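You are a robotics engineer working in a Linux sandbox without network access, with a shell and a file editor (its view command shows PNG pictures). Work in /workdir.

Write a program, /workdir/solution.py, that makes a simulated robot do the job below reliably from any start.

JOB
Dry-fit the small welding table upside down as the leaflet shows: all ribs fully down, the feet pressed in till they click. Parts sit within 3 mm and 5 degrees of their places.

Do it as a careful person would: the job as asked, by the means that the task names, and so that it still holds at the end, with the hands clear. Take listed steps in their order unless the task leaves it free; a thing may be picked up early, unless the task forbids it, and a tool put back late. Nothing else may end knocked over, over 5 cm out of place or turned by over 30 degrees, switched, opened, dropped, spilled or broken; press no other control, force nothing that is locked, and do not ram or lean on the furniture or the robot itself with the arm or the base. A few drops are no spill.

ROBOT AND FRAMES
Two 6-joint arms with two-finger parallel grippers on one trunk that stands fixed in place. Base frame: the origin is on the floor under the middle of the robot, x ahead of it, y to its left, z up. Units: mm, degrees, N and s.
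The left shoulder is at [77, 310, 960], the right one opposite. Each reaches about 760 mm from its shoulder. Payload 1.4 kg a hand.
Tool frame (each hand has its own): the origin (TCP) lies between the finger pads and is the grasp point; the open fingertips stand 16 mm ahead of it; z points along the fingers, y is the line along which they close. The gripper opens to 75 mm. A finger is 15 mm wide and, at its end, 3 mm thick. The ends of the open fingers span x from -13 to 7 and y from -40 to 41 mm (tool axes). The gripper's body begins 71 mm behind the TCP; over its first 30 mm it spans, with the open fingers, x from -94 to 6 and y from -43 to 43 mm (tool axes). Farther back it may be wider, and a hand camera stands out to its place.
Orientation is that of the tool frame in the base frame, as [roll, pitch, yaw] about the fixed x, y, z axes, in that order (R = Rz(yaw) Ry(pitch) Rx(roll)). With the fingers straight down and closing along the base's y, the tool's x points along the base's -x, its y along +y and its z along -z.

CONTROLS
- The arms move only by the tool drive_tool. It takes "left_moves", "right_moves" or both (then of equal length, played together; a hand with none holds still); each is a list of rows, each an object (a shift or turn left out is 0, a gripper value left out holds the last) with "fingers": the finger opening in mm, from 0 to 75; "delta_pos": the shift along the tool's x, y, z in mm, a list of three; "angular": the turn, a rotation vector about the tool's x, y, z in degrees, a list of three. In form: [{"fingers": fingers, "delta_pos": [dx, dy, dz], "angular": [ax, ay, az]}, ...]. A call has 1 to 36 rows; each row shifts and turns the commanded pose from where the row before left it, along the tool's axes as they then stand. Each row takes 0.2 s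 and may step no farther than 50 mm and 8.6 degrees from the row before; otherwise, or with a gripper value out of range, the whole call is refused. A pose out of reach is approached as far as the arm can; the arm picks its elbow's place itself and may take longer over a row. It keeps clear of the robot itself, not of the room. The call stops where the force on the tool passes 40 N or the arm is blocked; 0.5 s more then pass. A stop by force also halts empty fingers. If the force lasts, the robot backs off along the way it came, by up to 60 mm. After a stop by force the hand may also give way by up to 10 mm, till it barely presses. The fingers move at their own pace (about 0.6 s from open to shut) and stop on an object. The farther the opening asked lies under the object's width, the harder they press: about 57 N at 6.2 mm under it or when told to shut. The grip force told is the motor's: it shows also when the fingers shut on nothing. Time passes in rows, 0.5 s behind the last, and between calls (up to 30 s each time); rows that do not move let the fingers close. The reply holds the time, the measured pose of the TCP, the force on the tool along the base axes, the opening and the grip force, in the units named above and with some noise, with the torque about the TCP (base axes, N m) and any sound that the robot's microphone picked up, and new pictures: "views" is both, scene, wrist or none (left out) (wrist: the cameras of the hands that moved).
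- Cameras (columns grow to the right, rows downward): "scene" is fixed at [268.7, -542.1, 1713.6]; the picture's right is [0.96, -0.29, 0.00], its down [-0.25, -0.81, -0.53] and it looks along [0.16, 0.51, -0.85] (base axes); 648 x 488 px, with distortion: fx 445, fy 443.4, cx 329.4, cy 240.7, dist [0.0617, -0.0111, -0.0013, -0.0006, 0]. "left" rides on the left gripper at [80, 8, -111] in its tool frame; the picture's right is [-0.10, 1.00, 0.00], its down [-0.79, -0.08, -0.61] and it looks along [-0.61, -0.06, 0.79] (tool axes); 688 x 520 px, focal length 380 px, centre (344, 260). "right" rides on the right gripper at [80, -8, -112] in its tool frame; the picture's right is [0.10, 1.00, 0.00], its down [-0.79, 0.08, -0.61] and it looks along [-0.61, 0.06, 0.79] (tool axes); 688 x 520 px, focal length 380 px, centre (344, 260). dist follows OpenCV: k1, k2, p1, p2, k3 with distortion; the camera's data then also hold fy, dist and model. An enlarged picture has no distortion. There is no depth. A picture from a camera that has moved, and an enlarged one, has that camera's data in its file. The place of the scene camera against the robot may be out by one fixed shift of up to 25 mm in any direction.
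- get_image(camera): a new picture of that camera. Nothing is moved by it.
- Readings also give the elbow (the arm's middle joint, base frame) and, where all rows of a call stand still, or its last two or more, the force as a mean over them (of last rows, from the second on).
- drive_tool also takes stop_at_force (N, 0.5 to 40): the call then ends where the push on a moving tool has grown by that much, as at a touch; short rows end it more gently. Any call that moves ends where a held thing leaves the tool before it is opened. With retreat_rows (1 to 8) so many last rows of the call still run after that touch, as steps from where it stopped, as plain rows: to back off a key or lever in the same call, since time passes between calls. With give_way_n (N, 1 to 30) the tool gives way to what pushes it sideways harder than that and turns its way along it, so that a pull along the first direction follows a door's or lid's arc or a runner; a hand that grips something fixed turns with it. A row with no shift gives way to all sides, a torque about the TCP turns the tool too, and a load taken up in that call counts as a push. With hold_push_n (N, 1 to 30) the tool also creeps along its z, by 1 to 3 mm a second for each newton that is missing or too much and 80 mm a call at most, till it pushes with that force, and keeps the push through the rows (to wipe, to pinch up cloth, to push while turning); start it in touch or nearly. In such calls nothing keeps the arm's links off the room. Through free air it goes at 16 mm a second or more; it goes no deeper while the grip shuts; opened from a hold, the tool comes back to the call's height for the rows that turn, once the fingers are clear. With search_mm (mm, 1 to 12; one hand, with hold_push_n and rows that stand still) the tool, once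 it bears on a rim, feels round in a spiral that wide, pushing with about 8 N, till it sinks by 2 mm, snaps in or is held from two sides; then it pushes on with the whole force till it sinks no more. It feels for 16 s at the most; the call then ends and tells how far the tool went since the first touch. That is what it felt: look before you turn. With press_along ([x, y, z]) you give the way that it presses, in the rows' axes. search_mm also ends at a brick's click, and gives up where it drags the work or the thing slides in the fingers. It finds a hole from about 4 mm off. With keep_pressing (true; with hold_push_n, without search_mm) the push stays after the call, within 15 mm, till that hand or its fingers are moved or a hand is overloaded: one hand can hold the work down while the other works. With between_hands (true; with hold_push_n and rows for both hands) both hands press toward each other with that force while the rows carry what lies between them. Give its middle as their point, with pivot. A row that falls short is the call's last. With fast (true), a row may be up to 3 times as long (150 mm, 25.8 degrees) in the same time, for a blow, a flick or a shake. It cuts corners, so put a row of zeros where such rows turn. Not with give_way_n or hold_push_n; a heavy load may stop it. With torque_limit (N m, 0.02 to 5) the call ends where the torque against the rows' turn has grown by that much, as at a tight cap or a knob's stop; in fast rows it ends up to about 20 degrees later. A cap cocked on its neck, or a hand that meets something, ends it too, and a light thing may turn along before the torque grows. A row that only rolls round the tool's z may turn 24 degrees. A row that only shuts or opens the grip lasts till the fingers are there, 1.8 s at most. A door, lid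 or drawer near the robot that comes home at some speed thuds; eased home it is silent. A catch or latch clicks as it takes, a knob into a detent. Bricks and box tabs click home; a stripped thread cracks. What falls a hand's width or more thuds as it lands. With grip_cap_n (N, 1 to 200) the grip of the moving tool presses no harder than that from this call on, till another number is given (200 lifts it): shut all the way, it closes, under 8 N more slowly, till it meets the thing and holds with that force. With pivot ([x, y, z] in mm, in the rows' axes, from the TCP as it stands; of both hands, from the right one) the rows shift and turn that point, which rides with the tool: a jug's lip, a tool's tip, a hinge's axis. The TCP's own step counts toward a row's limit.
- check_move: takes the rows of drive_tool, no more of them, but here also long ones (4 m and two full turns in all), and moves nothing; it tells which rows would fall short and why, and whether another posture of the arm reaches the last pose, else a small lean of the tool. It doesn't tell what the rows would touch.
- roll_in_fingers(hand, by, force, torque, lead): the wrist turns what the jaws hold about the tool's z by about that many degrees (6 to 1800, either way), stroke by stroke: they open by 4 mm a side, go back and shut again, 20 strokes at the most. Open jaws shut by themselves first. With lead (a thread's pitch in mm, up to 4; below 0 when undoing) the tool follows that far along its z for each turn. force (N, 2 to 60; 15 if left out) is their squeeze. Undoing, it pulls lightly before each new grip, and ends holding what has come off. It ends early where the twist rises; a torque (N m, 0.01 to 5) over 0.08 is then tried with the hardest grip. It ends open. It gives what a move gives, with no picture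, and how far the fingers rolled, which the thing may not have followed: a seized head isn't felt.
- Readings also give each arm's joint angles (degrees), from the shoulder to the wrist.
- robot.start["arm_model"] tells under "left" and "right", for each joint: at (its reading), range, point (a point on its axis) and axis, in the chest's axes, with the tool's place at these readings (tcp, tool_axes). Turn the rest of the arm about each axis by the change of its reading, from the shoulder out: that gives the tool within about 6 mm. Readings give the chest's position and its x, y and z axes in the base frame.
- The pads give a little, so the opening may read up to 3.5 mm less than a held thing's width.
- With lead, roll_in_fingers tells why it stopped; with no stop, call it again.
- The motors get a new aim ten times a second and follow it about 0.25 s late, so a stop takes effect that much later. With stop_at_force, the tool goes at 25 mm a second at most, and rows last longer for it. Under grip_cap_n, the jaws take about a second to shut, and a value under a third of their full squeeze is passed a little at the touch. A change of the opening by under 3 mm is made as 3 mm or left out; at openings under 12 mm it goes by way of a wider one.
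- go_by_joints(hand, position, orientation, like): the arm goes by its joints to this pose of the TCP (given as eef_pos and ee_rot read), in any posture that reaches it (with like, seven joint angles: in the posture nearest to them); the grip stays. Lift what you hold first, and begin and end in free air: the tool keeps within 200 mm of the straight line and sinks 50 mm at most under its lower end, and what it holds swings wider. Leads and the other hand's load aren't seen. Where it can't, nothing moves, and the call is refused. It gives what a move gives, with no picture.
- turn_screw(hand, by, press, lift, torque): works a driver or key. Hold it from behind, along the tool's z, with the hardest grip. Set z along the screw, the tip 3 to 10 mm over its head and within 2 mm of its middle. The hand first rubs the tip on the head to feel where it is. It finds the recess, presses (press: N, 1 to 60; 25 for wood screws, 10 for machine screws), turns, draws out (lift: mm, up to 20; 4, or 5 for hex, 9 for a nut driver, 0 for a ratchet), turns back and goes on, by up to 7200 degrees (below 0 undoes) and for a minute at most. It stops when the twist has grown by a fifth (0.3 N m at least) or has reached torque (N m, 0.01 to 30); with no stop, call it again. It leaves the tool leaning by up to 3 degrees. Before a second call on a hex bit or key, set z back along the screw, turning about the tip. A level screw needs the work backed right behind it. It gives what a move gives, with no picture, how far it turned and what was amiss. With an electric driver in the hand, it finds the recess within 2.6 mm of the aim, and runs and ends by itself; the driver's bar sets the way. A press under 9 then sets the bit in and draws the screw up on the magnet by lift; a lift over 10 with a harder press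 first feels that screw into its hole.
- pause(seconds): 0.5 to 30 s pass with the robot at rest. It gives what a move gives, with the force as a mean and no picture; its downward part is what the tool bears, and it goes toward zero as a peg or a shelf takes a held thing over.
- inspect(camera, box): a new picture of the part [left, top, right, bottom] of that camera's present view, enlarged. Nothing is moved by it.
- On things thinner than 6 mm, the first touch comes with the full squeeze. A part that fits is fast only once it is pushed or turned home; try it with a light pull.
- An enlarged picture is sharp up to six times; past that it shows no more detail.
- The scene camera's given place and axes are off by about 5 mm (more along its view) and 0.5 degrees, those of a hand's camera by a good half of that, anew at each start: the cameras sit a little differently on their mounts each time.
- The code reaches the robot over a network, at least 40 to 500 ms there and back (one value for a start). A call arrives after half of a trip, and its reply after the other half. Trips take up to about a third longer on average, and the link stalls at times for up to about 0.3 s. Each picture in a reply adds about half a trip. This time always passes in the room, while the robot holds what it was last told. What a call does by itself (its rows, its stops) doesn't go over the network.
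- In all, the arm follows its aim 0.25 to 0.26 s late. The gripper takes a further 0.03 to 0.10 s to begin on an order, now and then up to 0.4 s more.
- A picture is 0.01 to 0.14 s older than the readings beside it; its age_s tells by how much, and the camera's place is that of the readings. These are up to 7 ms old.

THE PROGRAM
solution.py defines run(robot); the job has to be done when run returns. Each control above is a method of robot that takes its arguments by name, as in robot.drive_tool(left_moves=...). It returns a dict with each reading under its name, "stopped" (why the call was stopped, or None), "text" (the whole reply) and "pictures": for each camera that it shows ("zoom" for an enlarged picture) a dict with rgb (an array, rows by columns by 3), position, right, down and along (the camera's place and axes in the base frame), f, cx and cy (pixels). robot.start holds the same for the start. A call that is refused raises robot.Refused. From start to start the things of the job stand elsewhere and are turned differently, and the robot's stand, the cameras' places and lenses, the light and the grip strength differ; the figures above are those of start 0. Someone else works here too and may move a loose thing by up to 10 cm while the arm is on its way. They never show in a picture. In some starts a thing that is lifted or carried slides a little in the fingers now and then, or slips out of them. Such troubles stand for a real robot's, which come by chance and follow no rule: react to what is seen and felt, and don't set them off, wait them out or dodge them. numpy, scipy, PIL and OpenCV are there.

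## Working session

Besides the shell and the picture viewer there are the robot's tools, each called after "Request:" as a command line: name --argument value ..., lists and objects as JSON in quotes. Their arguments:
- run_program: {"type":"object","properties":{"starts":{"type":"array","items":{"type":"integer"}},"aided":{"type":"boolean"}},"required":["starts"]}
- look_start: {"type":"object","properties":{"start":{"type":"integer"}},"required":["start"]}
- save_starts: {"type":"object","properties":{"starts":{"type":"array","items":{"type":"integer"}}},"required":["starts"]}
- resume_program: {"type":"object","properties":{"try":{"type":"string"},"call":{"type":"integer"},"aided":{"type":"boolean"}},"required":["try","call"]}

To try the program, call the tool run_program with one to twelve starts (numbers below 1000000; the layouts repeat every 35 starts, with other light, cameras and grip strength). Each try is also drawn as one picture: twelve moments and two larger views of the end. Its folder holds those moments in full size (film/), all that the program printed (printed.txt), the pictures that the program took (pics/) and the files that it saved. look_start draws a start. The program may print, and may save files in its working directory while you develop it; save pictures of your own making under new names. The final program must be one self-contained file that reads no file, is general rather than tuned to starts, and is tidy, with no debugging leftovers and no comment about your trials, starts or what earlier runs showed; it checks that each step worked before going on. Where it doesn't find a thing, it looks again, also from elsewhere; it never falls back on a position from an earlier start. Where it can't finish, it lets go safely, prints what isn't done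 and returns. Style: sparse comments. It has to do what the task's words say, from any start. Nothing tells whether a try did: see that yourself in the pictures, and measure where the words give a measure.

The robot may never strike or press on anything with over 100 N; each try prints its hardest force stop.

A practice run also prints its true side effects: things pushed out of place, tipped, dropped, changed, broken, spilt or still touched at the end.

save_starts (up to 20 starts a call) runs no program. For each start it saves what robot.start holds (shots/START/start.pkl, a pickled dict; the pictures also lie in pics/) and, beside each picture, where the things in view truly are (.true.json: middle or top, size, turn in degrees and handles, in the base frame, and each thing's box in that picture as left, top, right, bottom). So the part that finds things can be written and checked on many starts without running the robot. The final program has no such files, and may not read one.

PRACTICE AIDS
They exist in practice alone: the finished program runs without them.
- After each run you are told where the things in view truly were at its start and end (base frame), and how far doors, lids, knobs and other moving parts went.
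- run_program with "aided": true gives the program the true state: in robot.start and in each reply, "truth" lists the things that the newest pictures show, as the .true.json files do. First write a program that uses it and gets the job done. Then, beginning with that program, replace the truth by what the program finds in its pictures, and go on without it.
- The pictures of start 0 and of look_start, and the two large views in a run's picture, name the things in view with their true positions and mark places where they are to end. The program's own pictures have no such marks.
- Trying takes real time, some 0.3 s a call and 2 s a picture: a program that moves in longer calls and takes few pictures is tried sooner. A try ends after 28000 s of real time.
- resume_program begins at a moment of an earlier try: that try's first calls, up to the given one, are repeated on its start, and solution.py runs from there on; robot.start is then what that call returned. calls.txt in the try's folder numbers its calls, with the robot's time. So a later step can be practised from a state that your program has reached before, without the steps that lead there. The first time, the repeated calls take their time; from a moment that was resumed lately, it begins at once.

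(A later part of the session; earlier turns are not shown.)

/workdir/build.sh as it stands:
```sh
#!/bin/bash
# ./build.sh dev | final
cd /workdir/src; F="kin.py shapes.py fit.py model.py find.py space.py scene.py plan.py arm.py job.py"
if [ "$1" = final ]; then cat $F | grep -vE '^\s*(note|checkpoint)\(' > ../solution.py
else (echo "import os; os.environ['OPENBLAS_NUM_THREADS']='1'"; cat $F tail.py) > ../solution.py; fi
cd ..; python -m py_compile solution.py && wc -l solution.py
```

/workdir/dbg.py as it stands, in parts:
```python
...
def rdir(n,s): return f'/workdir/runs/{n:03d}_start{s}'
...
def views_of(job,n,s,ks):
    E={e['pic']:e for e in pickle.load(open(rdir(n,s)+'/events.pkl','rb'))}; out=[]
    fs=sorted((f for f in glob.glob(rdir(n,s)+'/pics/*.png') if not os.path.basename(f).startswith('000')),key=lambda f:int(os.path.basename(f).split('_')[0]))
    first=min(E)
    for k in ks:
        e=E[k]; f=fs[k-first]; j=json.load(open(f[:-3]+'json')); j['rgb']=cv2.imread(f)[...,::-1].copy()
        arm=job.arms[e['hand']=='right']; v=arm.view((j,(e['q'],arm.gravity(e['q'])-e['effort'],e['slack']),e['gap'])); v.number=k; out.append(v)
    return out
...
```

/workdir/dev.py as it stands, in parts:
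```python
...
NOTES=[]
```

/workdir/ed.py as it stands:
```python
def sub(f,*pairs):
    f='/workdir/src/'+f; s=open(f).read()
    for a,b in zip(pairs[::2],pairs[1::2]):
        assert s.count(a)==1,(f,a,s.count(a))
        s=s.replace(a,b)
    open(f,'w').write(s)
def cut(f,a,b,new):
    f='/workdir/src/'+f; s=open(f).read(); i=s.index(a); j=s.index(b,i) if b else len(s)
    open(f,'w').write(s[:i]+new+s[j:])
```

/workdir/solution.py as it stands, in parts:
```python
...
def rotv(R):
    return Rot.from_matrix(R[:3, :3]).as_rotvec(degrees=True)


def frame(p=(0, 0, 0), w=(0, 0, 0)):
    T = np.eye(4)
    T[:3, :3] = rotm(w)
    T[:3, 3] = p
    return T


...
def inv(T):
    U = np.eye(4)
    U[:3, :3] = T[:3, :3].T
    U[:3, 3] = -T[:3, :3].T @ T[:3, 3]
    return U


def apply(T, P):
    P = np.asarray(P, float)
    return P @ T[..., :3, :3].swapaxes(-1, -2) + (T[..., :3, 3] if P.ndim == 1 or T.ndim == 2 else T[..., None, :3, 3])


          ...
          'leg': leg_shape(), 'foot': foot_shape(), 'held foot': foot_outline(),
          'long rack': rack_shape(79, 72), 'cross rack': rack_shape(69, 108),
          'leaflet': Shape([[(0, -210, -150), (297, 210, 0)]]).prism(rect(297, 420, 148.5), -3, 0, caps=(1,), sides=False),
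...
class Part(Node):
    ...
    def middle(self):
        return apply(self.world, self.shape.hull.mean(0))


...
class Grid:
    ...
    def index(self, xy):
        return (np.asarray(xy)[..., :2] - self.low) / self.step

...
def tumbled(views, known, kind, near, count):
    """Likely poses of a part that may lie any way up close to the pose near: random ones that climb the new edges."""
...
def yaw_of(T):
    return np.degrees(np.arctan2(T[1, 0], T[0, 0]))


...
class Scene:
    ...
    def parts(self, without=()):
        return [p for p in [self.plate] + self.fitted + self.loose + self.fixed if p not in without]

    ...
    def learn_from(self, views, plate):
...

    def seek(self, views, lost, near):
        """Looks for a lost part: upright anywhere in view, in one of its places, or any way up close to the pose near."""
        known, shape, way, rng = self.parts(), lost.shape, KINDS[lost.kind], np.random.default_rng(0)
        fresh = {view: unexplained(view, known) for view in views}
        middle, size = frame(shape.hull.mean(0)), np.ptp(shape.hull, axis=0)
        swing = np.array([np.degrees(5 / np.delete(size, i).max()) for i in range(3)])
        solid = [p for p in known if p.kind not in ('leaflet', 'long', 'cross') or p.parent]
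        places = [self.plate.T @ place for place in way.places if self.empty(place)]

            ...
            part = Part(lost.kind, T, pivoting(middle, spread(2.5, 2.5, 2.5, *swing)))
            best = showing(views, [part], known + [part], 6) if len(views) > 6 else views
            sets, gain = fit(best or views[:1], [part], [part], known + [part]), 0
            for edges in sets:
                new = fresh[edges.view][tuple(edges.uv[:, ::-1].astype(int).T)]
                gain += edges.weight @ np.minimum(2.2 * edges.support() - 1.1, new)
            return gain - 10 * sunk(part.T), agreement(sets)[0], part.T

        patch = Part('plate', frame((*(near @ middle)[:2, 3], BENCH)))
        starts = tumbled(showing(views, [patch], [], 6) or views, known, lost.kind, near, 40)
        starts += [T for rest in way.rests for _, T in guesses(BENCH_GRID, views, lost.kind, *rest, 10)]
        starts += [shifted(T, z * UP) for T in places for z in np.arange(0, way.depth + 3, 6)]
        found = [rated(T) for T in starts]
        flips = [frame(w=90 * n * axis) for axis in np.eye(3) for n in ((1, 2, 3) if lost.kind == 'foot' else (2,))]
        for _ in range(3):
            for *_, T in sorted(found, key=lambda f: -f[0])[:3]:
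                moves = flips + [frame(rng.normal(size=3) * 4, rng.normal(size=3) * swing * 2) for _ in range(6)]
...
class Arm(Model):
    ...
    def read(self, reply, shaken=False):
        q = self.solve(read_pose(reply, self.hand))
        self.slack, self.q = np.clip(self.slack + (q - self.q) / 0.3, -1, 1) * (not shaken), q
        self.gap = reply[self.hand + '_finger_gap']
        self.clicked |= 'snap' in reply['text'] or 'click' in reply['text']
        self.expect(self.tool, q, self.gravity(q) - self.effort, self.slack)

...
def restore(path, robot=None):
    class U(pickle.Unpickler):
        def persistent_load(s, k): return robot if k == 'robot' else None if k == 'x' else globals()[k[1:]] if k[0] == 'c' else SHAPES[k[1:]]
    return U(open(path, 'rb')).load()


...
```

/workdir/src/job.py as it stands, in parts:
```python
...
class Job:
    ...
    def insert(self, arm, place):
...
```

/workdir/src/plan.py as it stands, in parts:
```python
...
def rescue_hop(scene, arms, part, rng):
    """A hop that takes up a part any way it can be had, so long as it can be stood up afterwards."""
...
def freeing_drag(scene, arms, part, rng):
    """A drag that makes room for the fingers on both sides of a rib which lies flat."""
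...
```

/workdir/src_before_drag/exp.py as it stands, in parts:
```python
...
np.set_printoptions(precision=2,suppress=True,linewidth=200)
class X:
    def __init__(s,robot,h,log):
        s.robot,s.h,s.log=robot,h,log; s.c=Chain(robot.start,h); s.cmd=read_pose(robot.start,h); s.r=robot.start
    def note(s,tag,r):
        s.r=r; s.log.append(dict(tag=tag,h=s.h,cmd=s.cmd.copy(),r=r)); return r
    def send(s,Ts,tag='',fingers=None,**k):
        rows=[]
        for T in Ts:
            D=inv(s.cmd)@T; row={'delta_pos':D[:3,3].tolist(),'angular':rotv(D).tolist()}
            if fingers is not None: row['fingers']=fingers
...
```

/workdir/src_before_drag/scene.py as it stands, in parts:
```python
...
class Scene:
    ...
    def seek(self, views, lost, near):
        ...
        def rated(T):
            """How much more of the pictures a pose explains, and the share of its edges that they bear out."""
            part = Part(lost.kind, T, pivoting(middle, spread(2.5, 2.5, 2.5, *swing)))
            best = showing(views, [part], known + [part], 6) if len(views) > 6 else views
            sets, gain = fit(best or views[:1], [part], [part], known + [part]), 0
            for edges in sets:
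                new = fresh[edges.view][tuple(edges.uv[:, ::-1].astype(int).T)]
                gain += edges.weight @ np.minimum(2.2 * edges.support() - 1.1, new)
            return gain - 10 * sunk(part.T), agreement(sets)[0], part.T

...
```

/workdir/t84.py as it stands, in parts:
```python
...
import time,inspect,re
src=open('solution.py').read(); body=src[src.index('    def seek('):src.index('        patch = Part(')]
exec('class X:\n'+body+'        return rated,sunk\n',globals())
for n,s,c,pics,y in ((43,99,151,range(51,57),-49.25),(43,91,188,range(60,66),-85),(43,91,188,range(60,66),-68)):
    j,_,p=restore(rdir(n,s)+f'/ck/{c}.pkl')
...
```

```bash
cd /workdir; cat > t87.py <<'EOF'
from dbg import *
src=open('solution.py').read(); body=src[src.index('    def seek('):src.index('        patch = Part(')]
exec('class X:\n'+body+'        return rated,sunk\n',globals())
n,s=51,237
j,_,p=restore(rdir(n,s)+'/ck/387.pkl'); views=views_of(j,n,s,range(124,130)); sc=j.scene
lost=sc.lost[0]; sc.learn_from(views,sc.plate); print(np.round(lost.middle),np.round(rotv(lost.T)),np.round(sc.plate.T[:3,3]),yaw_of(sc.plate.T))
rack=[p for p in sc.fixed if p.kind=='cross rack'][0]; print(np.round(rack.T[:3,3]),yaw_of(rack.T),[(np.round(p.T[:3,3]),round(yaw_of(p.T))) for p in sc.loose if p.kind=='cross'])
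rated,sunk=X.seek(sc,views,lost,lost.T)
starts=tumbled(views,sc.parts(),'cross',lost.T,40)
m=frame((0,0,-22))
starts+=[frame((lost.middle[0]+dx,lost.middle[1]+dy,746),(0,0,yaw_of(lost.T)))@frame(w=(a,0,0))@inv(m) for dx in (0,10) for dy in (-20,-10,0) for a in (-90,-80,80,90)]
out=[]
for i,T in enumerate(starts):
    g,sh,T=rated(T); out.append((round(g+10*sunk(T)),i,round(sh,2),int(sunk(T)),np.round((T@m)[:3,3]),round(yaw_of(T)),round(np.degrees(np.arccos(T[2,2]))),np.round(apply(inv(rack.T)@T,(0,0,-22)))))
for o in sorted(out,key=lambda o:-o[0])[:5]: print(*o)
EOF
python t87.py; grep -E ' (468|469|470|471|472) ' runs/051_start237/log.txt | grep -E 'SEEK|HOP' | head -3; grep -n 'cross' runs/051_start237/log.txt | grep -E 'gather' | cut -c1-120 | head -4
```

```text
[ 492. -208.  754.] [-56.  -8.  15.] [453. -54. 746.] 88.98173771727664
[ 529. -362.  740.] 23.222414305665346 [(array([ 564., -445.,  791.]), 23), (array([ 550., -411.,  792.]), 23)]
270 3 0.86 45 [ 496. -241.  746.] -160 83 [ 18. 124.   6.]
269 0 0.86 46 [ 496. -241.  746.] 20 83 [ 18. 124.   6.]
89 5 0.66 20 [ 496. -242.  750.] 20 95 [ 17. 123.  10.]
20 1 0.63 61 [ 462. -254.  746.] 20 83 [-18. 126.   6.]
-16 2 0.6 30 [ 508. -237.  746.] 20 97 [ 30. 123.   6.]
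2:50 83 gather cross 0 [33.0 32.3 32.1 32.0 31.6 31.1]
422:463 1372 gather cross 0 []
512:568 1631 gather cross 0 []
530:616 1716 gather cross 0 []
```

```bash
cd /workdir; cat > /tmp/e3.py <<'EOF'
import sys; sys.path.insert(0,'/workdir')
from ed import sub
sub('scene.py', "return gain - 10 * sunk(part.T), agreement", "return gain - min(10 * sunk(part.T), 40 + 0.4 * abs(gain)), agreement")
EOF
python /tmp/e3.py; ./build.sh dev; cat > t88.py <<'EOF'
from dbg import *
n,s=51,237
j,_,p=restore(rdir(n,s)+'/ck/387.pkl'); views=views_of(j,n,s,range(124,130)); sc=j.scene
lost=sc.lost[0]; sc.learn_from(views,sc.plate)
print(sc.seek(views,lost,lost.T),NOTES[-1])
for k in range(3):
    rng=np.random.default_rng(k)
    h=rescue_hop(sc,j.arms,lost,rng); d=freeing_drag(sc,j.arms,lost,rng); print(h and h.cost, d and (d.arm.hand,np.round(d.shift),np.round(d.shift@lost.T[:3,:3])))
EOF
python t88.py; ls t7*.py; grep -l drops t*.py
```

```text
2591 solution.py
True ('SEEK', 'cross', np.float64(128.0647371511128), np.float64(0.8753812672566869), np.int64(45), array([ 496.14, -241.48,  745.86]), np.float64(83.0461606891458))
None ('right', array([-83., -30.,   0.]), array([-88.,  -1.,   0.]))
None ('right', array([-56.,  10.,   0.]), array([-50.,   3.,  28.]))
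None ('right', array([-83., -30.,   0.]), array([-88.,  -1.,   0.]))
t7.py
t70.py
t71.py
t72.py
t73.py
t74.py
t75.py
t76.py
t77.py
t78.py
t79.py
t41.py
t42.py
t44.py
t45.py
```

```bash
cd /workdir; echo '{"most":14,"ribs":1,"resume":["051_start237/ck/387"],"exp":"/workdir/src/exp_slip.py"}' > conf.json
```

```text
(no output)
```

Request:
resume_program --try "051_start237" --call 387 --aided true

```text
start 237: the program ran to its end; ended at 1708 s after 185 calls; force stops 0; side effects: none; picture: runs/052_start237/film.png
truly, at the start (base frame, mm): slotted table plate middle [462.0, -38.0, 743.0], turned -89.0 degrees; long tabbed rib middle [411.0, 269.0, 773.0], turned 10.0 degrees; long tabbed rib middle [417.0, 233.0, 773.0], turned 10.0 degrees; long tabbed rib middle [424.0, 198.0, 773.0], turned 10.0 degrees; long tabbed rib middle [430.0, 162.0, 773.0], turned 10.0 degrees; short cross rib middle [508.0, -262.0, 770.0], turned 25.0 degrees; short cross rib middle [523.0, -295.0, 770.0], turned 25.0 degrees; short cross rib middle [539.0, -328.0, 770.0], turned 25.0 degrees; short cross rib middle [554.0, -360.0, 770.0], turned 25.0 degrees; short cross rib middle [570.0, -393.0, 770.0], turned 25.0 degrees; short cross rib middle [585.0, -425.0, 770.0], turned 25.0 degrees; square tube leg middle [362.0, 336.0, 800.0], turned -28.0 degrees; square tube leg middle [371.0, 417.0, 800.0], turned -63.0 degrees; square tube leg middle [654.0, 325.0, 800.0], turned -36.0 degrees; square tube leg middle [558.0, 415.0, 800.0], turned 136.0 degrees; push-in foot middle [328.0, -303.0, 752.0], turned -98.0 degrees
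truly, at the end (base frame, mm): slotted table plate middle [459.0, -40.0, 743.0], turned -89.0 degrees; long tabbed rib middle [373.0, -41.0, 765.0], turned -89.0 degrees; long tabbed rib middle [508.0, -39.0, 765.0], turned -89.0 degrees; long tabbed rib middle [409.0, -40.0, 765.0], turned -89.0 degrees; long tabbed rib middle [543.0, -38.0, 765.0], turned 91.0 degrees; short cross rib middle [458.0, -7.0, 768.0], turned 1.0 degrees; short cross rib middle [459.0, -72.0, 768.0], turned 1.0 degrees; short cross rib middle [456.0, 95.0, 768.0], turned 1.0 degrees; short cross rib middle [456.0, 60.0, 768.0], turned 1.0 degrees; short cross rib middle [460.0, -139.0, 768.0], turned 1.0 degrees; short cross rib middle [461.0, -175.0, 768.0], turned 1.0 degrees; square tube leg middle [362.0, 336.0, 800.0], turned -28.0 degrees; square tube leg middle [371.0, 417.0, 800.0], turned -63.0 degrees; square tube leg middle [654.0, 325.0, 800.0], turned -36.0 degrees; square tube leg middle [558.0, 415.0, 800.0], turned 136.0 degrees; push-in foot middle [328.0, -303.0, 752.0], turned -98.0 degrees
The table is dry-fitted.
```

```bash
cd /workdir; W=600 ./R 52 237; grep dragged runs/052_start237/log.txt
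```

```text
== 237 ins 3
S(145 0.96 57|495,-241,746|83) D S(147 0.89 30|421,-271,742|90) R22 H L@pick S(126 0.67 0|566,-456,772|0) 
424 1262 dragged [-83.1 -30.1 0.0] [-83.7 -30.0 -5.1] [-1.7 -1.6 -12.0]
```

```bash
cd /workdir; echo '{"most":14,"exp":"/workdir/src/exp_slip.py","p":{"long":0.15,"cross":0.1,"leg":0.4,"foot":0.35}}' > conf.json; ./build.sh dev
```

```text
2591 solution.py
```

Request:
run_program --starts '[241,242,243,244,245,246,247,248,249,250,251,252]' --aided true

```text
start 241: the program ran to its end; ended at 3938 s after 1348 calls; force stops 0; side effects: none; picture: runs/053_start241/film.png
truly, at the start (base frame, mm): slotted table plate middle [455.0, 9.0, 743.0], turned -179.0 degrees; long tabbed rib middle [390.0, 292.0, 773.0], turned 0.0 degrees; long tabbed rib middle [389.0, 256.0, 773.0], turned 0.0 degrees; long tabbed rib middle [389.0, 220.0, 773.0], turned 0.0 degrees; long tabbed rib middle [389.0, 184.0, 773.0], turned 0.0 degrees; short cross rib middle [538.0, -208.0, 770.0], turned -10.0 degrees; short cross rib middle [532.0, -243.0, 770.0], turned -10.0 degrees; short cross rib middle [526.0, -279.0, 770.0], turned -10.0 degrees; short cross rib middle [519.0, -314.0, 770.0], turned -10.0 degrees; short cross rib middle [513.0, -350.0, 770.0], turned -10.0 degrees; short cross rib middle [507.0, -385.0, 770.0], turned -10.0 degrees; square tube leg middle [461.0, 390.0, 800.0], turned 176.0 degrees; square tube leg middle [292.0, 555.0, 800.0], turned -73.0 degrees; square tube leg middle [603.0, 237.0, 800.0], turned 118.0 degrees; square tube leg middle [391.0, 491.0, 800.0], turned 71.0 degrees; push-in foot middle [380.0, -274.0, 752.0], turned 106.0 degrees
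truly, at the end (base frame, mm): slotted table plate middle [374.0, 12.0, 743.0], turned -180.0 degrees; long tabbed rib middle [375.0, -38.0, 765.0], turned 0.0 degrees; long tabbed rib middle [375.0, -73.0, 765.0], turned 0.0 degrees; long tabbed rib middle [374.0, 61.0, 765.0], turned 0.0 degrees; long tabbed rib middle [374.0, 97.0, 765.0], turned 0.0 degrees; short cross rib middle [239.0, 11.0, 768.0], turned 91.0 degrees; short cross rib middle [275.0, 11.0, 768.0], turned 91.0 degrees; short cross rib middle [474.0, 13.0, 768.0], turned 90.0 degrees; short cross rib middle [509.0, 13.0, 768.0], turned 90.0 degrees; short cross rib middle [341.0, 12.0, 768.0], turned 90.0 degrees; short cross rib middle [407.0, 12.0, 768.0], turned 90.0 degrees; square tube leg middle [258.0, -56.0, 806.0], turned -89.0 degrees; square tube leg middle [491.0, 79.0, 806.0], turned -90.0 degrees; square tube leg middle [257.0, 78.0, 806.0], turned 0.0 degrees; square tube leg middle [492.0, -55.0, 806.0], turned 0.0 degrees; push-in foot middle [320.0, 407.0, 752.0], turned 119.0 degrees
                  ~~^~~
ZeroDivisionError: division by zero

start 242: the program ran to its end; ended at 4209 s after 1340 calls; force stops 0; side effects: st leg1 on the floor; picture: runs/053_start242/film.png
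truly, at the start (base frame, mm): slotted table plate middle [451.0, -72.0, 743.0], turned -88.0 degrees; long tabbed rib middle [372.0, 275.0, 773.0], turned 2.0 degrees; long tabbed rib middle [373.0, 239.0, 773.0], turned 2.0 degrees; long tabbed rib middle [374.0, 203.0, 773.0], turned 2.0 degrees; long tabbed rib middle [375.0, 167.0, 773.0], turned 2.0 degrees; short cross rib middle [447.0, -279.0, 770.0], turned 4.0 degrees; short cross rib middle [449.0, -315.0, 770.0], turned 4.0 degrees; short cross rib middle [451.0, -351.0, 770.0], turned 4.0 degrees; short cross rib middle [453.0, -386.0, 770.0], turned 4.0 degrees; short cross rib middle [456.0, -422.0, 770.0], turned 4.0 degrees; short cross rib middle [458.0, -458.0, 770.0], turned 4.0 degrees; square tube leg middle [399.0, 339.0, 800.0], turned 167.0 degrees; square tube leg middle [279.0, 342.0, 800.0], turned 45.0 degrees; square tube leg middle [298.0, 426.0, 800.0], turned 34.0 degrees; square tube leg middle [509.0, 426.0, 800.0], turned 137.0 degrees; push-in foot middle [390.0, -589.0, 752.0], turned -168.0 degrees
truly, at the end (base frame, mm): slotted table plate middle [447.0, -73.0, 743.0], turned -87.0 degrees; long tabbed rib middle [362.0, -78.0, 765.0], turned -87.0 degrees; long tabbed rib middle [398.0, -76.0, 765.0], turned -87.0 degrees; long tabbed rib middle [496.0, -71.0, 765.0], turned -87.0 degrees; long tabbed rib middle [532.0, -69.0, 765.0], turned 93.0 degrees; short cross rib middle [448.0, -106.0, 768.0], turned 3.0 degrees; short cross rib middle [445.0, -40.0, 768.0], turned 3.0 degrees; short cross rib middle [454.0, -208.0, 768.0], turned 3.0 degrees; short cross rib middle [452.0, -172.0, 768.0], turned 3.0 degrees; short cross rib middle [441.0, 26.0, 768.0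], turned 3.0 degrees; short cross rib middle [439.0, 61.0, 768.0], turned -177.0 degrees; square tube leg middle [520.0, -187.0, 806.0], turned 93.0 degrees; square tube leg middle [386.0, -194.0, 806.0], turned 93.0 degrees; square tube leg middle [508.0, 47.0, 806.0], turned 93.0 degrees; push-in foot middle [390.0, -589.0, 752.0], turned -168.0 degrees; push-in foot middle [279.0, -156.0, 752.0], turned -74.0 degrees
                  ~~^~~
ZeroDivisionError: division by zero

start 243: the program ran to its end; ended at 2531 s after 836 calls; force stops 0; side effects: none; picture: runs/053_start243/film.png
truly, at the start (base frame, mm): slotted table plate middle [376.0, -98.0, 743.0], turned -139.0 degrees; long tabbed rib middle [425.0, 235.0, 773.0], turned 1.0 degrees; long tabbed rib middle [426.0, 199.0, 773.0], turned 1.0 degrees; long tabbed rib middle [426.0, 163.0, 773.0], turned 1.0 degrees; long tabbed rib middle [427.0, 127.0, 773.0], turned 1.0 degrees; short cross rib middle [510.0, -337.0, 770.0], turned -3.0 degrees; short cross rib middle [509.0, -373.0, 770.0], turned -3.0 degrees; short cross rib middle [507.0, -409.0, 770.0], turned -3.0 degrees; short cross rib middle [505.0, -445.0, 770.0], turned -3.0 degrees; short cross rib middle [504.0, -481.0, 770.0], turned -3.0 degrees; short cross rib middle [502.0, -517.0, 770.0], turned -3.0 degrees; square tube leg middle [234.0, 189.0, 800.0], turned -69.0 degrees; square tube leg middle [547.0, 318.0, 800.0], turned -176.0 degrees; square tube leg middle [308.0, 300.0, 800.0], turned 0.0 degrees; square tube leg middle [604.0, 16.0, 800.0], turned 54.0 degrees; push-in foot middle [365.0, -438.0, 752.0], turned 31.0 degrees
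truly, at the end (base frame, mm): slotted table plate middle [335.0, -69.0, 743.0], turned -96.0 degrees; long tabbed rib middle [419.0, -78.0, 765.0], turned -96.0 degrees; long tabbed rib middle [384.0, -74.0, 765.0], turned -96.0 degrees; long tabbed rib middle [286.0, -64.0, 765.0], turned -96.0 degrees; long tabbed rib middle [250.0, -60.0, 765.0], turned -96.0 degrees; short cross rib middle [331.0, -102.0, 768.0], turned -6.0 degrees; short cross rib middle [338.0, -36.0, 768.0], turned -6.0 degrees; short cross rib middle [349.0, 66.0, 768.0], turned -6.0 degrees; short cross rib middle [345.0, 30.0, 768.0], turned -6.0 degrees; short cross rib middle [325.0, -167.0, 768.0], turned -6.0 degrees; short cross rib middle [321.0, -203.0, 768.0], turned -6.0 degrees; square tube leg middle [414.0, 41.0, 806.0], turned -96.0 degrees; square tube leg middle [256.0, -178.0, 806.0], turned 84.0 degrees; square tube leg middle [280.0, 54.0, 806.0], turned -6.0 degrees; square tube leg middle [390.0, -193.0, 806.0], turned 84.0 degrees; push-in foot middle [280.0, 54.0, 866.0], turned 174.0 degrees
The table is dry-fitted.

start 244: the program ran to its end; ended at 2793 s after 907 calls; force stops 0; side effects: none; picture: runs/053_start244/film.png
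truly, at the start (base frame, mm): slotted table plate middle [426.0, -41.0, 743.0], turned -89.0 degrees; long tabbed rib middle [387.0, 267.0, 773.0], turned -6.0 degrees; long tabbed rib middle [383.0, 231.0, 773.0], turned -6.0 degrees; long tabbed rib middle [379.0, 195.0, 773.0], turned -6.0 degrees; long tabbed rib middle [375.0, 160.0, 773.0], turned -6.0 degrees; short cross rib middle [484.0, -271.0, 770.0], turned 16.0 degrees; short cross rib middle [494.0, -306.0, 770.0], turned 16.0 degrees; short cross rib middle [503.0, -341.0, 770.0], turned 16.0 degrees; short cross rib middle [513.0, -375.0, 770.0], turned 16.0 degrees; short cross rib middle [523.0, -410.0, 770.0], turned 16.0 degrees; short cross rib middle [532.0, -445.0, 770.0], turned 16.0 degrees; square tube leg middle [434.0, 351.0, 800.0], turned 108.0 degrees; square tube leg middle [483.0, 414.0, 800.0], turned -84.0 degrees; square tube leg middle [383.0, 371.0, 800.0], turned 97.0 degrees; square tube leg middle [607.0, 288.0, 800.0], turned -82.0 degrees; push-in foot middle [275.0, -480.0, 752.0], turned -1.0 degrees
truly, at the end (base frame, mm): slotted table plate middle [425.0, -41.0, 743.0], turned -89.0 degrees; long tabbed rib middle [339.0, -43.0, 765.0], turned -89.0 degrees; long tabbed rib middle [375.0, -42.0, 765.0], turned 91.0 degrees; long tabbed rib middle [474.0, -40.0, 765.0], turned -89.0 degrees; long tabbed rib middle [509.0, -39.0, 765.0], turned -89.0 degrees; short cross rib middle [423.0, -8.0, 768.0], turned 1.0 degrees; short cross rib middle [425.0, -74.0, 768.0], turned 1.0 degrees; short cross rib middle [421.0, 94.0, 768.0], turned 1.0 degrees; short cross rib middle [422.0, 58.0, 768.0], turned 1.0 degrees; short cross rib middle [426.0, -140.0, 768.0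], turned 1.0 degrees; short cross rib middle [427.0, -176.0, 768.0], turned 1.0 degrees; square tube leg middle [355.0, 75.0, 806.0], turned 92.0 degrees; square tube leg middle [360.0, -160.0, 806.0], turned 1.0 degrees; square tube leg middle [489.0, 78.0, 806.0], turned 91.0 degrees; square tube leg middle [494.0, -157.0, 806.0], turned 91.0 degrees; push-in foot middle [489.0, 78.0, 866.0], turned 91.0 degrees
The table is dry-fitted.

start 245: the program ran to its end; ended at 2143 s after 736 calls; force stops 0; side effects: none; picture: runs/053_start245/film.png
truly, at the start (base frame, mm): slotted table plate middle [494.0, -7.0, 743.0], turned -159.0 degrees; long tabbed rib middle [504.0, 297.0, 773.0], turned -3.0 degrees; long tabbed rib middle [502.0, 261.0, 773.0], turned -3.0 degrees; long tabbed rib middle [500.0, 225.0, 773.0], turned -3.0 degrees; long tabbed rib middle [498.0, 189.0, 773.0], turned -3.0 degrees; short cross rib middle [567.0, -210.0, 770.0], turned -1.0 degrees; short cross rib middle [567.0, -246.0, 770.0], turned -1.0 degrees; short cross rib middle [566.0, -282.0, 770.0], turned -1.0 degrees; short cross rib middle [566.0, -318.0, 770.0], turned -1.0 degrees; short cross rib middle [566.0, -354.0, 770.0], turned -1.0 degrees; short cross rib middle [565.0, -390.0, 770.0], turned -1.0 degrees; square tube leg middle [540.0, 405.0, 800.0], turned -153.0 degrees; square tube leg middle [402.0, 399.0, 800.0], turned 58.0 degrees; square tube leg middle [448.0, 510.0, 800.0], turned 64.0 degrees; square tube leg middle [390.0, 496.0, 800.0], turned 113.0 degrees; push-in foot middle [343.0, -293.0, 752.0], turned -155.0 degrees
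truly, at the end (base frame, mm): slotted table plate middle [436.0, -36.0, 743.0], turned 171.0 degrees; long tabbed rib middle [443.0, 13.0, 765.0], turned -9.0 degrees; long tabbed rib middle [449.0, 48.0, 765.0], turned -9.0 degrees; long tabbed rib middle [428.0, -84.0, 765.0], turned -9.0 degrees; long tabbed rib middle [422.0, -120.0, 765.0], turned -9.0 degrees; short cross rib middle [302.0, -15.0, 768.0], turned 81.0 degrees; short cross rib middle [338.0, -20.0, 768.0], turned 81.0 degrees; short cross rib middle [403.0, -31.0, 768.0], turned 81.0 degrees; short cross rib middle [468.0, -41.0, 768.0], turned 81.0 degrees; short cross rib middle [569.0, -57.0, 768.0], turned 81.0 degrees; short cross rib middle [534.0, -52.0, 768.0], turned 81.0 degrees; square tube leg middle [541.0, -121.0, 806.0], turned 171.0 degrees; square tube leg middle [562.0, 12.0, 806.0], turned -9.0 degrees; square tube leg middle [310.0, -84.0, 806.0], turned -99.0 degrees; square tube leg middle [330.0, 49.0, 806.0], turned 81.0 degrees; push-in foot middle [310.0, -84.0, 866.0], turned -99.0 degrees
The table is dry-fitted.

start 246: the program ran to its end; ended at 2163 s after 805 calls; force stops 0; side effects: none; picture: runs/053_start246/film.png
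truly, at the start (base frame, mm): slotted table plate middle [421.0, -62.0, 743.0], turned -176.0 degrees; long tabbed rib middle [423.0, 329.0, 773.0], turned -8.0 degrees; long tabbed rib middle [418.0, 293.0, 773.0], turned -8.0 degrees; long tabbed rib middle [414.0, 257.0, 773.0], turned -8.0 degrees; long tabbed rib middle [409.0, 221.0, 773.0], turned -8.0 degrees; short cross rib middle [417.0, -214.0, 770.0], turned 2.0 degrees; short cross rib middle [419.0, -250.0, 770.0], turned 2.0 degrees; short cross rib middle [420.0, -286.0, 770.0], turned 2.0 degrees; short cross rib middle [421.0, -322.0, 770.0], turned 2.0 degrees; short cross rib middle [423.0, -357.0, 770.0], turned 2.0 degrees; short cross rib middle [424.0, -393.0, 770.0], turned 2.0 degrees; square tube leg middle [303.0, 448.0, 800.0], turned -100.0 degrees; square tube leg middle [289.0, 139.0, 800.0], turned -22.0 degrees; square tube leg middle [231.0, 172.0, 800.0], turned -163.0 degrees; square tube leg middle [286.0, 534.0, 800.0], turned -6.0 degrees; push-in foot middle [229.0, 102.0, 752.0], turned 137.0 degrees
truly, at the end (base frame, mm): slotted table plate middle [418.0, -58.0, 743.0], turned -176.0 degrees; long tabbed rib middle [424.0, -143.0, 765.0], turned 4.0 degrees; long tabbed rib middle [422.0, -107.0, 765.0], turned 4.0 degrees; long tabbed rib middle [412.0, 26.0, 765.0], turned 4.0 degrees; long tabbed rib middle [415.0, -9.0, 765.0], turned 4.0 degrees; short cross rib middle [283.0, -67.0, 768.0], turned 94.0 degrees; short cross rib middle [319.0, -65.0, 768.0], turned 94.0 degrees; short cross rib middle [385.0, -60.0, 768.0], turned 94.0 degrees; short cross rib middle [451.0, -56.0, 768.0], turned 94.0 degrees; short cross rib middle [517.0, -52.0, 768.0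], turned 94.0 degrees; short cross rib middle [553.0, -49.0, 768.0], turned 94.0 degrees; square tube leg middle [296.0, 1.0, 806.0], turned -176.0 degrees; square tube leg middle [540.0, -118.0, 806.0], turned -86.0 degrees; square tube leg middle [306.0, -133.0, 806.0], turned -176.0 degrees; square tube leg middle [531.0, 16.0, 806.0], turned -86.0 degrees; push-in foot middle [296.0, 1.0, 866.0], turned -86.0 degrees
The table is dry-fitted.

start 247: the program ran to its end; ended at 2346 s after 811 calls; force stops 0; side effects: none; picture: runs/053_start247/film.png
truly, at the start (base frame, mm): slotted table plate middle [425.0, -123.0, 743.0], turned 168.0 degrees; long tabbed rib middle [507.0, 244.0, 773.0], turned -3.0 degrees; long tabbed rib middle [505.0, 208.0, 773.0], turned -3.0 degrees; long tabbed rib middle [503.0, 172.0, 773.0], turned -3.0 degrees; long tabbed rib middle [502.0, 136.0, 773.0], turned -3.0 degrees; short cross rib middle [479.0, -320.0, 770.0], turned -16.0 degrees; short cross rib middle [469.0, -355.0, 770.0], turned -16.0 degrees; short cross rib middle [459.0, -389.0, 770.0], turned -16.0 degrees; short cross rib middle [449.0, -424.0, 770.0], turned -16.0 degrees; short cross rib middle [438.0, -458.0, 770.0], turned -16.0 degrees; short cross rib middle [428.0, -493.0, 770.0], turned -16.0 degrees; square tube leg middle [355.0, 301.0, 800.0], turned -39.0 degrees; square tube leg middle [575.0, 41.0, 800.0], turned -84.0 degrees; square tube leg middle [316.0, 385.0, 800.0], turned -84.0 degrees; square tube leg middle [280.0, 285.0, 800.0], turned -50.0 degrees; push-in foot middle [285.0, -527.0, 752.0], turned -144.0 degrees
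truly, at the end (base frame, mm): slotted table plate middle [424.0, -123.0, 743.0], turned 167.0 degrees; long tabbed rib middle [443.0, -40.0, 765.0], turned -13.0 degrees; long tabbed rib middle [435.0, -75.0, 765.0], turned -13.0 degrees; long tabbed rib middle [405.0, -206.0, 765.0], turned -13.0 degrees; long tabbed rib middle [413.0, -171.0, 765.0], turned -13.0 degrees; short cross rib middle [292.0, -93.0, 768.0], turned 77.0 degrees; short cross rib middle [327.0, -101.0, 768.0], turned 77.0 degrees; short cross rib middle [520.0, -145.0, 768.0], turned 77.0 degrees; short cross rib middle [556.0, -153.0, 768.0], turned 77.0 degrees; short cross rib middle [456.0, -131.0, 768.0], turned 77.0 degrees; short cross rib middle [391.0, -116.0, 768.0], turned 77.0 degrees; square tube leg middle [522.0, -215.0, 806.0], turned -103.0 degrees; square tube leg middle [553.0, -84.0, 806.0], turned 167.0 degrees; square tube leg middle [325.0, -31.0, 806.0], turned 167.0 degrees; square tube leg middle [295.0, -162.0, 806.0], turned -103.0 degrees; push-in foot middle [522.0, -215.0, 866.0], turned -103.0 degrees
The table is dry-fitted.

start 248: the program ran to its end; ended at 3422 s after 1280 calls; force stops 0; side effects: none; picture: runs/053_start248/film.png
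truly, at the start (base frame, mm): slotted table plate middle [438.0, -8.0, 743.0], turned 4.0 degrees; long tabbed rib middle [427.0, 281.0, 773.0], turned 24.0 degrees; long tabbed rib middle [441.0, 248.0, 773.0], turned 24.0 degrees; long tabbed rib middle [456.0, 215.0, 773.0], turned 24.0 degrees; long tabbed rib middle [470.0, 182.0, 773.0], turned 24.0 degrees; short cross rib middle [488.0, -242.0, 770.0], turned -2.0 degrees; short cross rib middle [486.0, -278.0, 770.0], turned -2.0 degrees; short cross rib middle [485.0, -314.0, 770.0], turned -2.0 degrees; short cross rib middle [484.0, -350.0, 770.0], turned -2.0 degrees; short cross rib middle [483.0, -386.0, 770.0], turned -2.0 degrees; short cross rib middle [482.0, -422.0, 770.0], turned -2.0 degrees; square tube leg middle [371.0, 482.0, 800.0], turned 94.0 degrees; square tube leg middle [570.0, 386.0, 800.0], turned 105.0 degrees; square tube leg middle [306.0, 388.0, 800.0], turned 80.0 degrees; square tube leg middle [402.0, 385.0, 800.0], turned -79.0 degrees; push-in foot middle [241.0, 81.0, 752.0], turned -139.0 degrees
truly, at the end (base frame, mm): slotted table plate middle [396.0, -36.0, 743.0], turned -26.0 degrees; long tabbed rib middle [434.0, 40.0, 765.0], turned -27.0 degrees; long tabbed rib middle [418.0, 8.0, 765.0], turned -26.0 degrees; long tabbed rib middle [374.0, -80.0, 765.0], turned -27.0 degrees; long tabbed rib middle [358.0, -112.0, 765.0], turned -27.0 degrees; short cross rib middle [517.0, -96.0, 768.0], turned 64.0 degrees; short cross rib middle [367.0, -21.0, 768.0], turned 64.0 degrees; short cross rib middle [426.0, -50.0, 768.0], turned 64.0 degrees; short cross rib middle [485.0, -80.0, 768.0], turned 63.0 degrees; short cross rib middle [308.0, 9.0, 768.0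], turned 64.0 degrees; short cross rib middle [275.0, 25.0, 768.0], turned 64.0 degrees; square tube leg middle [531.0, -28.0, 806.0], turned 64.0 degrees; square tube leg middle [261.0, -44.0, 806.0], turned 64.0 degrees; square tube leg middle [470.0, -148.0, 806.0], turned -27.0 degrees; square tube leg middle [321.0, 77.0, 806.0], turned -116.0 degrees; push-in foot middle [321.0, 77.0, 866.0], turned -116.0 degrees
                  ~~^~~
ZeroDivisionError: division by zero

start 249: the program ran to its end; ended at 2747 s after 928 calls; force stops 0; side effects: none; picture: runs/053_start249/film.png
truly, at the start (base frame, mm): slotted table plate middle [494.0, -72.0, 743.0], turned 177.0 degrees; long tabbed rib middle [455.0, 216.0, 773.0], turned 0.0 degrees; long tabbed rib middle [455.0, 180.0, 773.0], turned 0.0 degrees; long tabbed rib middle [455.0, 144.0, 773.0], turned 0.0 degrees; long tabbed rib middle [455.0, 108.0, 773.0], turned 0.0 degrees; short cross rib middle [430.0, -296.0, 770.0], turned 2.0 degrees; short cross rib middle [431.0, -332.0, 770.0], turned 2.0 degrees; short cross rib middle [432.0, -368.0, 770.0], turned 2.0 degrees; short cross rib middle [434.0, -404.0, 770.0], turned 2.0 degrees; short cross rib middle [435.0, -440.0, 770.0], turned 2.0 degrees; short cross rib middle [436.0, -476.0, 770.0], turned 2.0 degrees; square tube leg middle [313.0, 286.0, 800.0], turned -13.0 degrees; square tube leg middle [533.0, 355.0, 800.0], turned -132.0 degrees; square tube leg middle [715.0, 167.0, 800.0], turned 160.0 degrees; square tube leg middle [696.0, 279.0, 800.0], turned -135.0 degrees; push-in foot middle [392.0, -232.0, 752.0], turned -98.0 degrees
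truly, at the end (base frame, mm): slotted table plate middle [377.0, -42.0, 743.0], turned 177.0 degrees; long tabbed rib middle [374.0, -91.0, 765.0], turned -3.0 degrees; long tabbed rib middle [373.0, -127.0, 765.0], turned -3.0 degrees; long tabbed rib middle [380.0, 43.0, 765.0], turned -3.0 degrees; long tabbed rib middle [379.0, 7.0, 765.0], turned -3.0 degrees; short cross rib middle [410.0, -44.0, 768.0], turned 87.0 degrees; short cross rib middle [344.0, -41.0, 768.0], turned 87.0 degrees; short cross rib middle [512.0, -49.0, 768.0], turned 87.0 degrees; short cross rib middle [476.0, -47.0, 768.0], turned 87.0 degrees; short cross rib middle [278.0, -38.0, 768.0], turned 87.0 degrees; short cross rib middle [242.0, -36.0, 768.0], turned 87.0 degrees; square tube leg middle [256.0, -104.0, 806.0], turned -93.0 degrees; square tube leg middle [497.0, 19.0, 806.0], turned 177.0 degrees; square tube leg middle [491.0, -115.0, 806.0], turned 177.0 degrees; square tube leg middle [263.0, 30.0, 806.0], turned 177.0 degrees; push-in foot middle [497.0, 19.0, 866.0], turned 177.0 degrees
The table is dry-fitted.

start 250: the program ran to its end; ended at 1716 s after 681 calls; force stops 0; side effects: none; picture: runs/053_start250/film.png
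truly, at the start (base frame, mm): slotted table plate middle [540.0, 7.0, 743.0], turned 38.0 degrees; long tabbed rib middle [465.0, 335.0, 773.0], turned -2.0 degrees; long tabbed rib middle [464.0, 300.0, 773.0], turned -2.0 degrees; long tabbed rib middle [462.0, 264.0, 773.0], turned -2.0 degrees; long tabbed rib middle [461.0, 228.0, 773.0], turned -2.0 degrees; short cross rib middle [566.0, -242.0, 770.0], turned 8.0 degrees; short cross rib middle [571.0, -277.0, 770.0], turned 8.0 degrees; short cross rib middle [575.0, -313.0, 770.0], turned 8.0 degrees; short cross rib middle [580.0, -349.0, 770.0], turned 8.0 degrees; short cross rib middle [585.0, -384.0, 770.0], turned 8.0 degrees; short cross rib middle [590.0, -420.0, 770.0], turned 8.0 degrees; square tube leg middle [592.0, 417.0, 800.0], turned -130.0 degrees; square tube leg middle [776.0, 294.0, 800.0], turned 97.0 degrees; square tube leg middle [502.0, 446.0, 800.0], turned 15.0 degrees; square tube leg middle [709.0, 399.0, 800.0], turned 153.0 degrees; push-in foot middle [324.0, 136.0, 752.0], turned -30.0 degrees
truly, at the end (base frame, mm): slotted table plate middle [414.0, -25.0, 743.0], turned -6.0 degrees; long tabbed rib middle [408.0, -74.0, 765.0], turned -6.0 degrees; long tabbed rib middle [404.0, -110.0, 765.0], turned -6.0 degrees; long tabbed rib middle [423.0, 59.0, 765.0], turned -6.0 degrees; long tabbed rib middle [419.0, 23.0, 765.0], turned -6.0 degrees; short cross rib middle [447.0, -29.0, 768.0], turned 84.0 degrees; short cross rib middle [381.0, -22.0, 768.0], turned 84.0 degrees; short cross rib middle [548.0, -41.0, 768.0], turned 84.0 degrees; short cross rib middle [512.0, -37.0, 768.0], turned 84.0 degrees; short cross rib middle [315.0, -15.0, 768.0], turned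 84.0 degrees; short cross rib middle [279.0, -11.0, 768.0], turned 83.0 degrees; square tube leg middle [523.0, -105.0, 806.0], turned 174.0 degrees; square tube leg middle [289.0, -79.0, 806.0], turned 174.0 degrees; square tube leg middle [538.0, 28.0, 806.0], turned -6.0 degrees; square tube leg middle [305.0, 54.0, 806.0], turned 84.0 degrees; push-in foot middle [538.0, 28.0, 866.0], turned 84.0 degrees
The table is dry-fitted.

start 251: the program ran to its end; ended at 2874 s after 1000 calls; force stops 0; side effects: none; picture: runs/053_start251/film.png
truly, at the start (base frame, mm): slotted table plate middle [567.0, 2.0, 743.0], turned -94.0 degrees; long tabbed rib middle [547.0, 316.0, 773.0], turned -2.0 degrees; long tabbed rib middle [546.0, 281.0, 773.0], turned -2.0 degrees; long tabbed rib middle [545.0, 245.0, 773.0], turned -2.0 degrees; long tabbed rib middle [544.0, 209.0, 773.0], turned -2.0 degrees; short cross rib middle [551.0, -197.0, 770.0], turned 3.0 degrees; short cross rib middle [553.0, -233.0, 770.0], turned 3.0 degrees; short cross rib middle [555.0, -269.0, 770.0], turned 3.0 degrees; short cross rib middle [557.0, -305.0, 770.0], turned 3.0 degrees; short cross rib middle [558.0, -341.0, 770.0], turned 3.0 degrees; short cross rib middle [560.0, -377.0, 770.0], turned 3.0 degrees; square tube leg middle [399.0, 98.0, 800.0], turned -36.0 degrees; square tube leg middle [502.0, 558.0, 800.0], turned -23.0 degrees; square tube leg middle [790.0, 236.0, 800.0], turned -150.0 degrees; push-in foot middle [510.0, -487.0, 752.0], turned -57.0 degrees; push-in foot middle [427.0, -466.0, 752.0], turned 74.0 degrees
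truly, at the end (base frame, mm): slotted table plate middle [426.0, -5.0, 743.0], turned -95.0 degrees; long tabbed rib middle [341.0, 3.0, 765.0], turned -95.0 degrees; long tabbed rib middle [510.0, -13.0, 765.0], turned -95.0 degrees; long tabbed rib middle [474.0, -10.0, 765.0], turned -95.0 degrees; long tabbed rib middle [376.0, -1.0, 765.0], turned -95.0 degrees; short cross rib middle [434.0, 93.0, 768.0], turned -5.0 degrees; short cross rib middle [428.0, 28.0, 768.0], turned -5.0 degrees; short cross rib middle [422.0, -38.0, 768.0], turned -5.0 degrees; short cross rib middle [416.0, -104.0, 768.0], turned -5.0 degrees; short cross rib middle [413.0, -140.0, 768.0], turned -5.0 degrees; square tube leg middle [502.0, 105.0, 806.0], turned -5.0 degrees; square tube leg middle [481.0, -127.0, 806.0], turned -95.0 degrees; square tube leg middle [348.0, -115.0, 806.0], turned 175.0 degrees; push-in foot middle [348.0, -115.0, 866.0], turned -5.0 degrees; push-in foot middle [481.0, -127.0, 866.0], turned 85.0 degrees; push-in foot middle [502.0, 105.0, 866.0], turned 85.0 degrees
The table is dry-fitted.

start 252: the program ran to its end; ended at 1818 s after 676 calls; force stops 0; side effects: none; picture: runs/053_start252/film.png
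truly, at the start (base frame, mm): slotted table plate middle [443.0, -20.0, 743.0], turned -85.0 degrees; long tabbed rib middle [506.0, 359.0, 773.0], turned -7.0 degrees; long tabbed rib middle [501.0, 323.0, 773.0], turned -7.0 degrees; long tabbed rib middle [497.0, 287.0, 773.0], turned -7.0 degrees; long tabbed rib middle [492.0, 252.0, 773.0], turned -7.0 degrees; short cross rib middle [494.0, -224.0, 770.0], turned 3.0 degrees; short cross rib middle [495.0, -260.0, 770.0], turned 3.0 degrees; short cross rib middle [497.0, -296.0, 770.0], turned 3.0 degrees; short cross rib middle [499.0, -332.0, 770.0], turned 3.0 degrees; short cross rib middle [501.0, -368.0, 770.0], turned 3.0 degrees; short cross rib middle [503.0, -403.0, 770.0], turned 3.0 degrees; square tube leg middle [520.0, 476.0, 800.0], turned 11.0 degrees; square tube leg middle [373.0, 182.0, 800.0], turned 168.0 degrees; square tube leg middle [428.0, 490.0, 800.0], turned 6.0 degrees; square tube leg middle [656.0, 88.0, 800.0], turned 12.0 degrees; push-in foot middle [272.0, 23.0, 752.0], turned -41.0 degrees
truly, at the end (base frame, mm): slotted table plate middle [439.0, -19.0, 743.0], turned -85.0 degrees; long tabbed rib middle [354.0, -27.0, 765.0], turned -85.0 degrees; long tabbed rib middle [390.0, -23.0, 765.0], turned -85.0 degrees; long tabbed rib middle [488.0, -15.0, 765.0], turned -85.0 degrees; long tabbed rib middle [523.0, -12.0, 765.0], turned -85.0 degrees; short cross rib middle [451.0, -154.0, 768.0], turned 5.0 degrees; short cross rib middle [436.0, 14.0, 768.0], turned 5.0 degrees; short cross rib middle [441.0, -52.0, 768.0], turned 5.0 degrees; short cross rib middle [447.0, -118.0, 768.0], turned 5.0 degrees; short cross rib middle [430.0, 80.0, 768.0], turned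 5.0 degrees; short cross rib middle [426.0, 116.0, 768.0], turned 5.0 degrees; square tube leg middle [382.0, -142.0, 806.0], turned -85.0 degrees; square tube leg middle [516.0, -130.0, 806.0], turned 95.0 degrees; square tube leg middle [495.0, 104.0, 806.0], turned 5.0 degrees; square tube leg middle [361.0, 92.0, 806.0], turned 5.0 degrees; push-in foot middle [361.0, 92.0, 866.0], turned -85.0 degrees
The table is dry-fitted.
```

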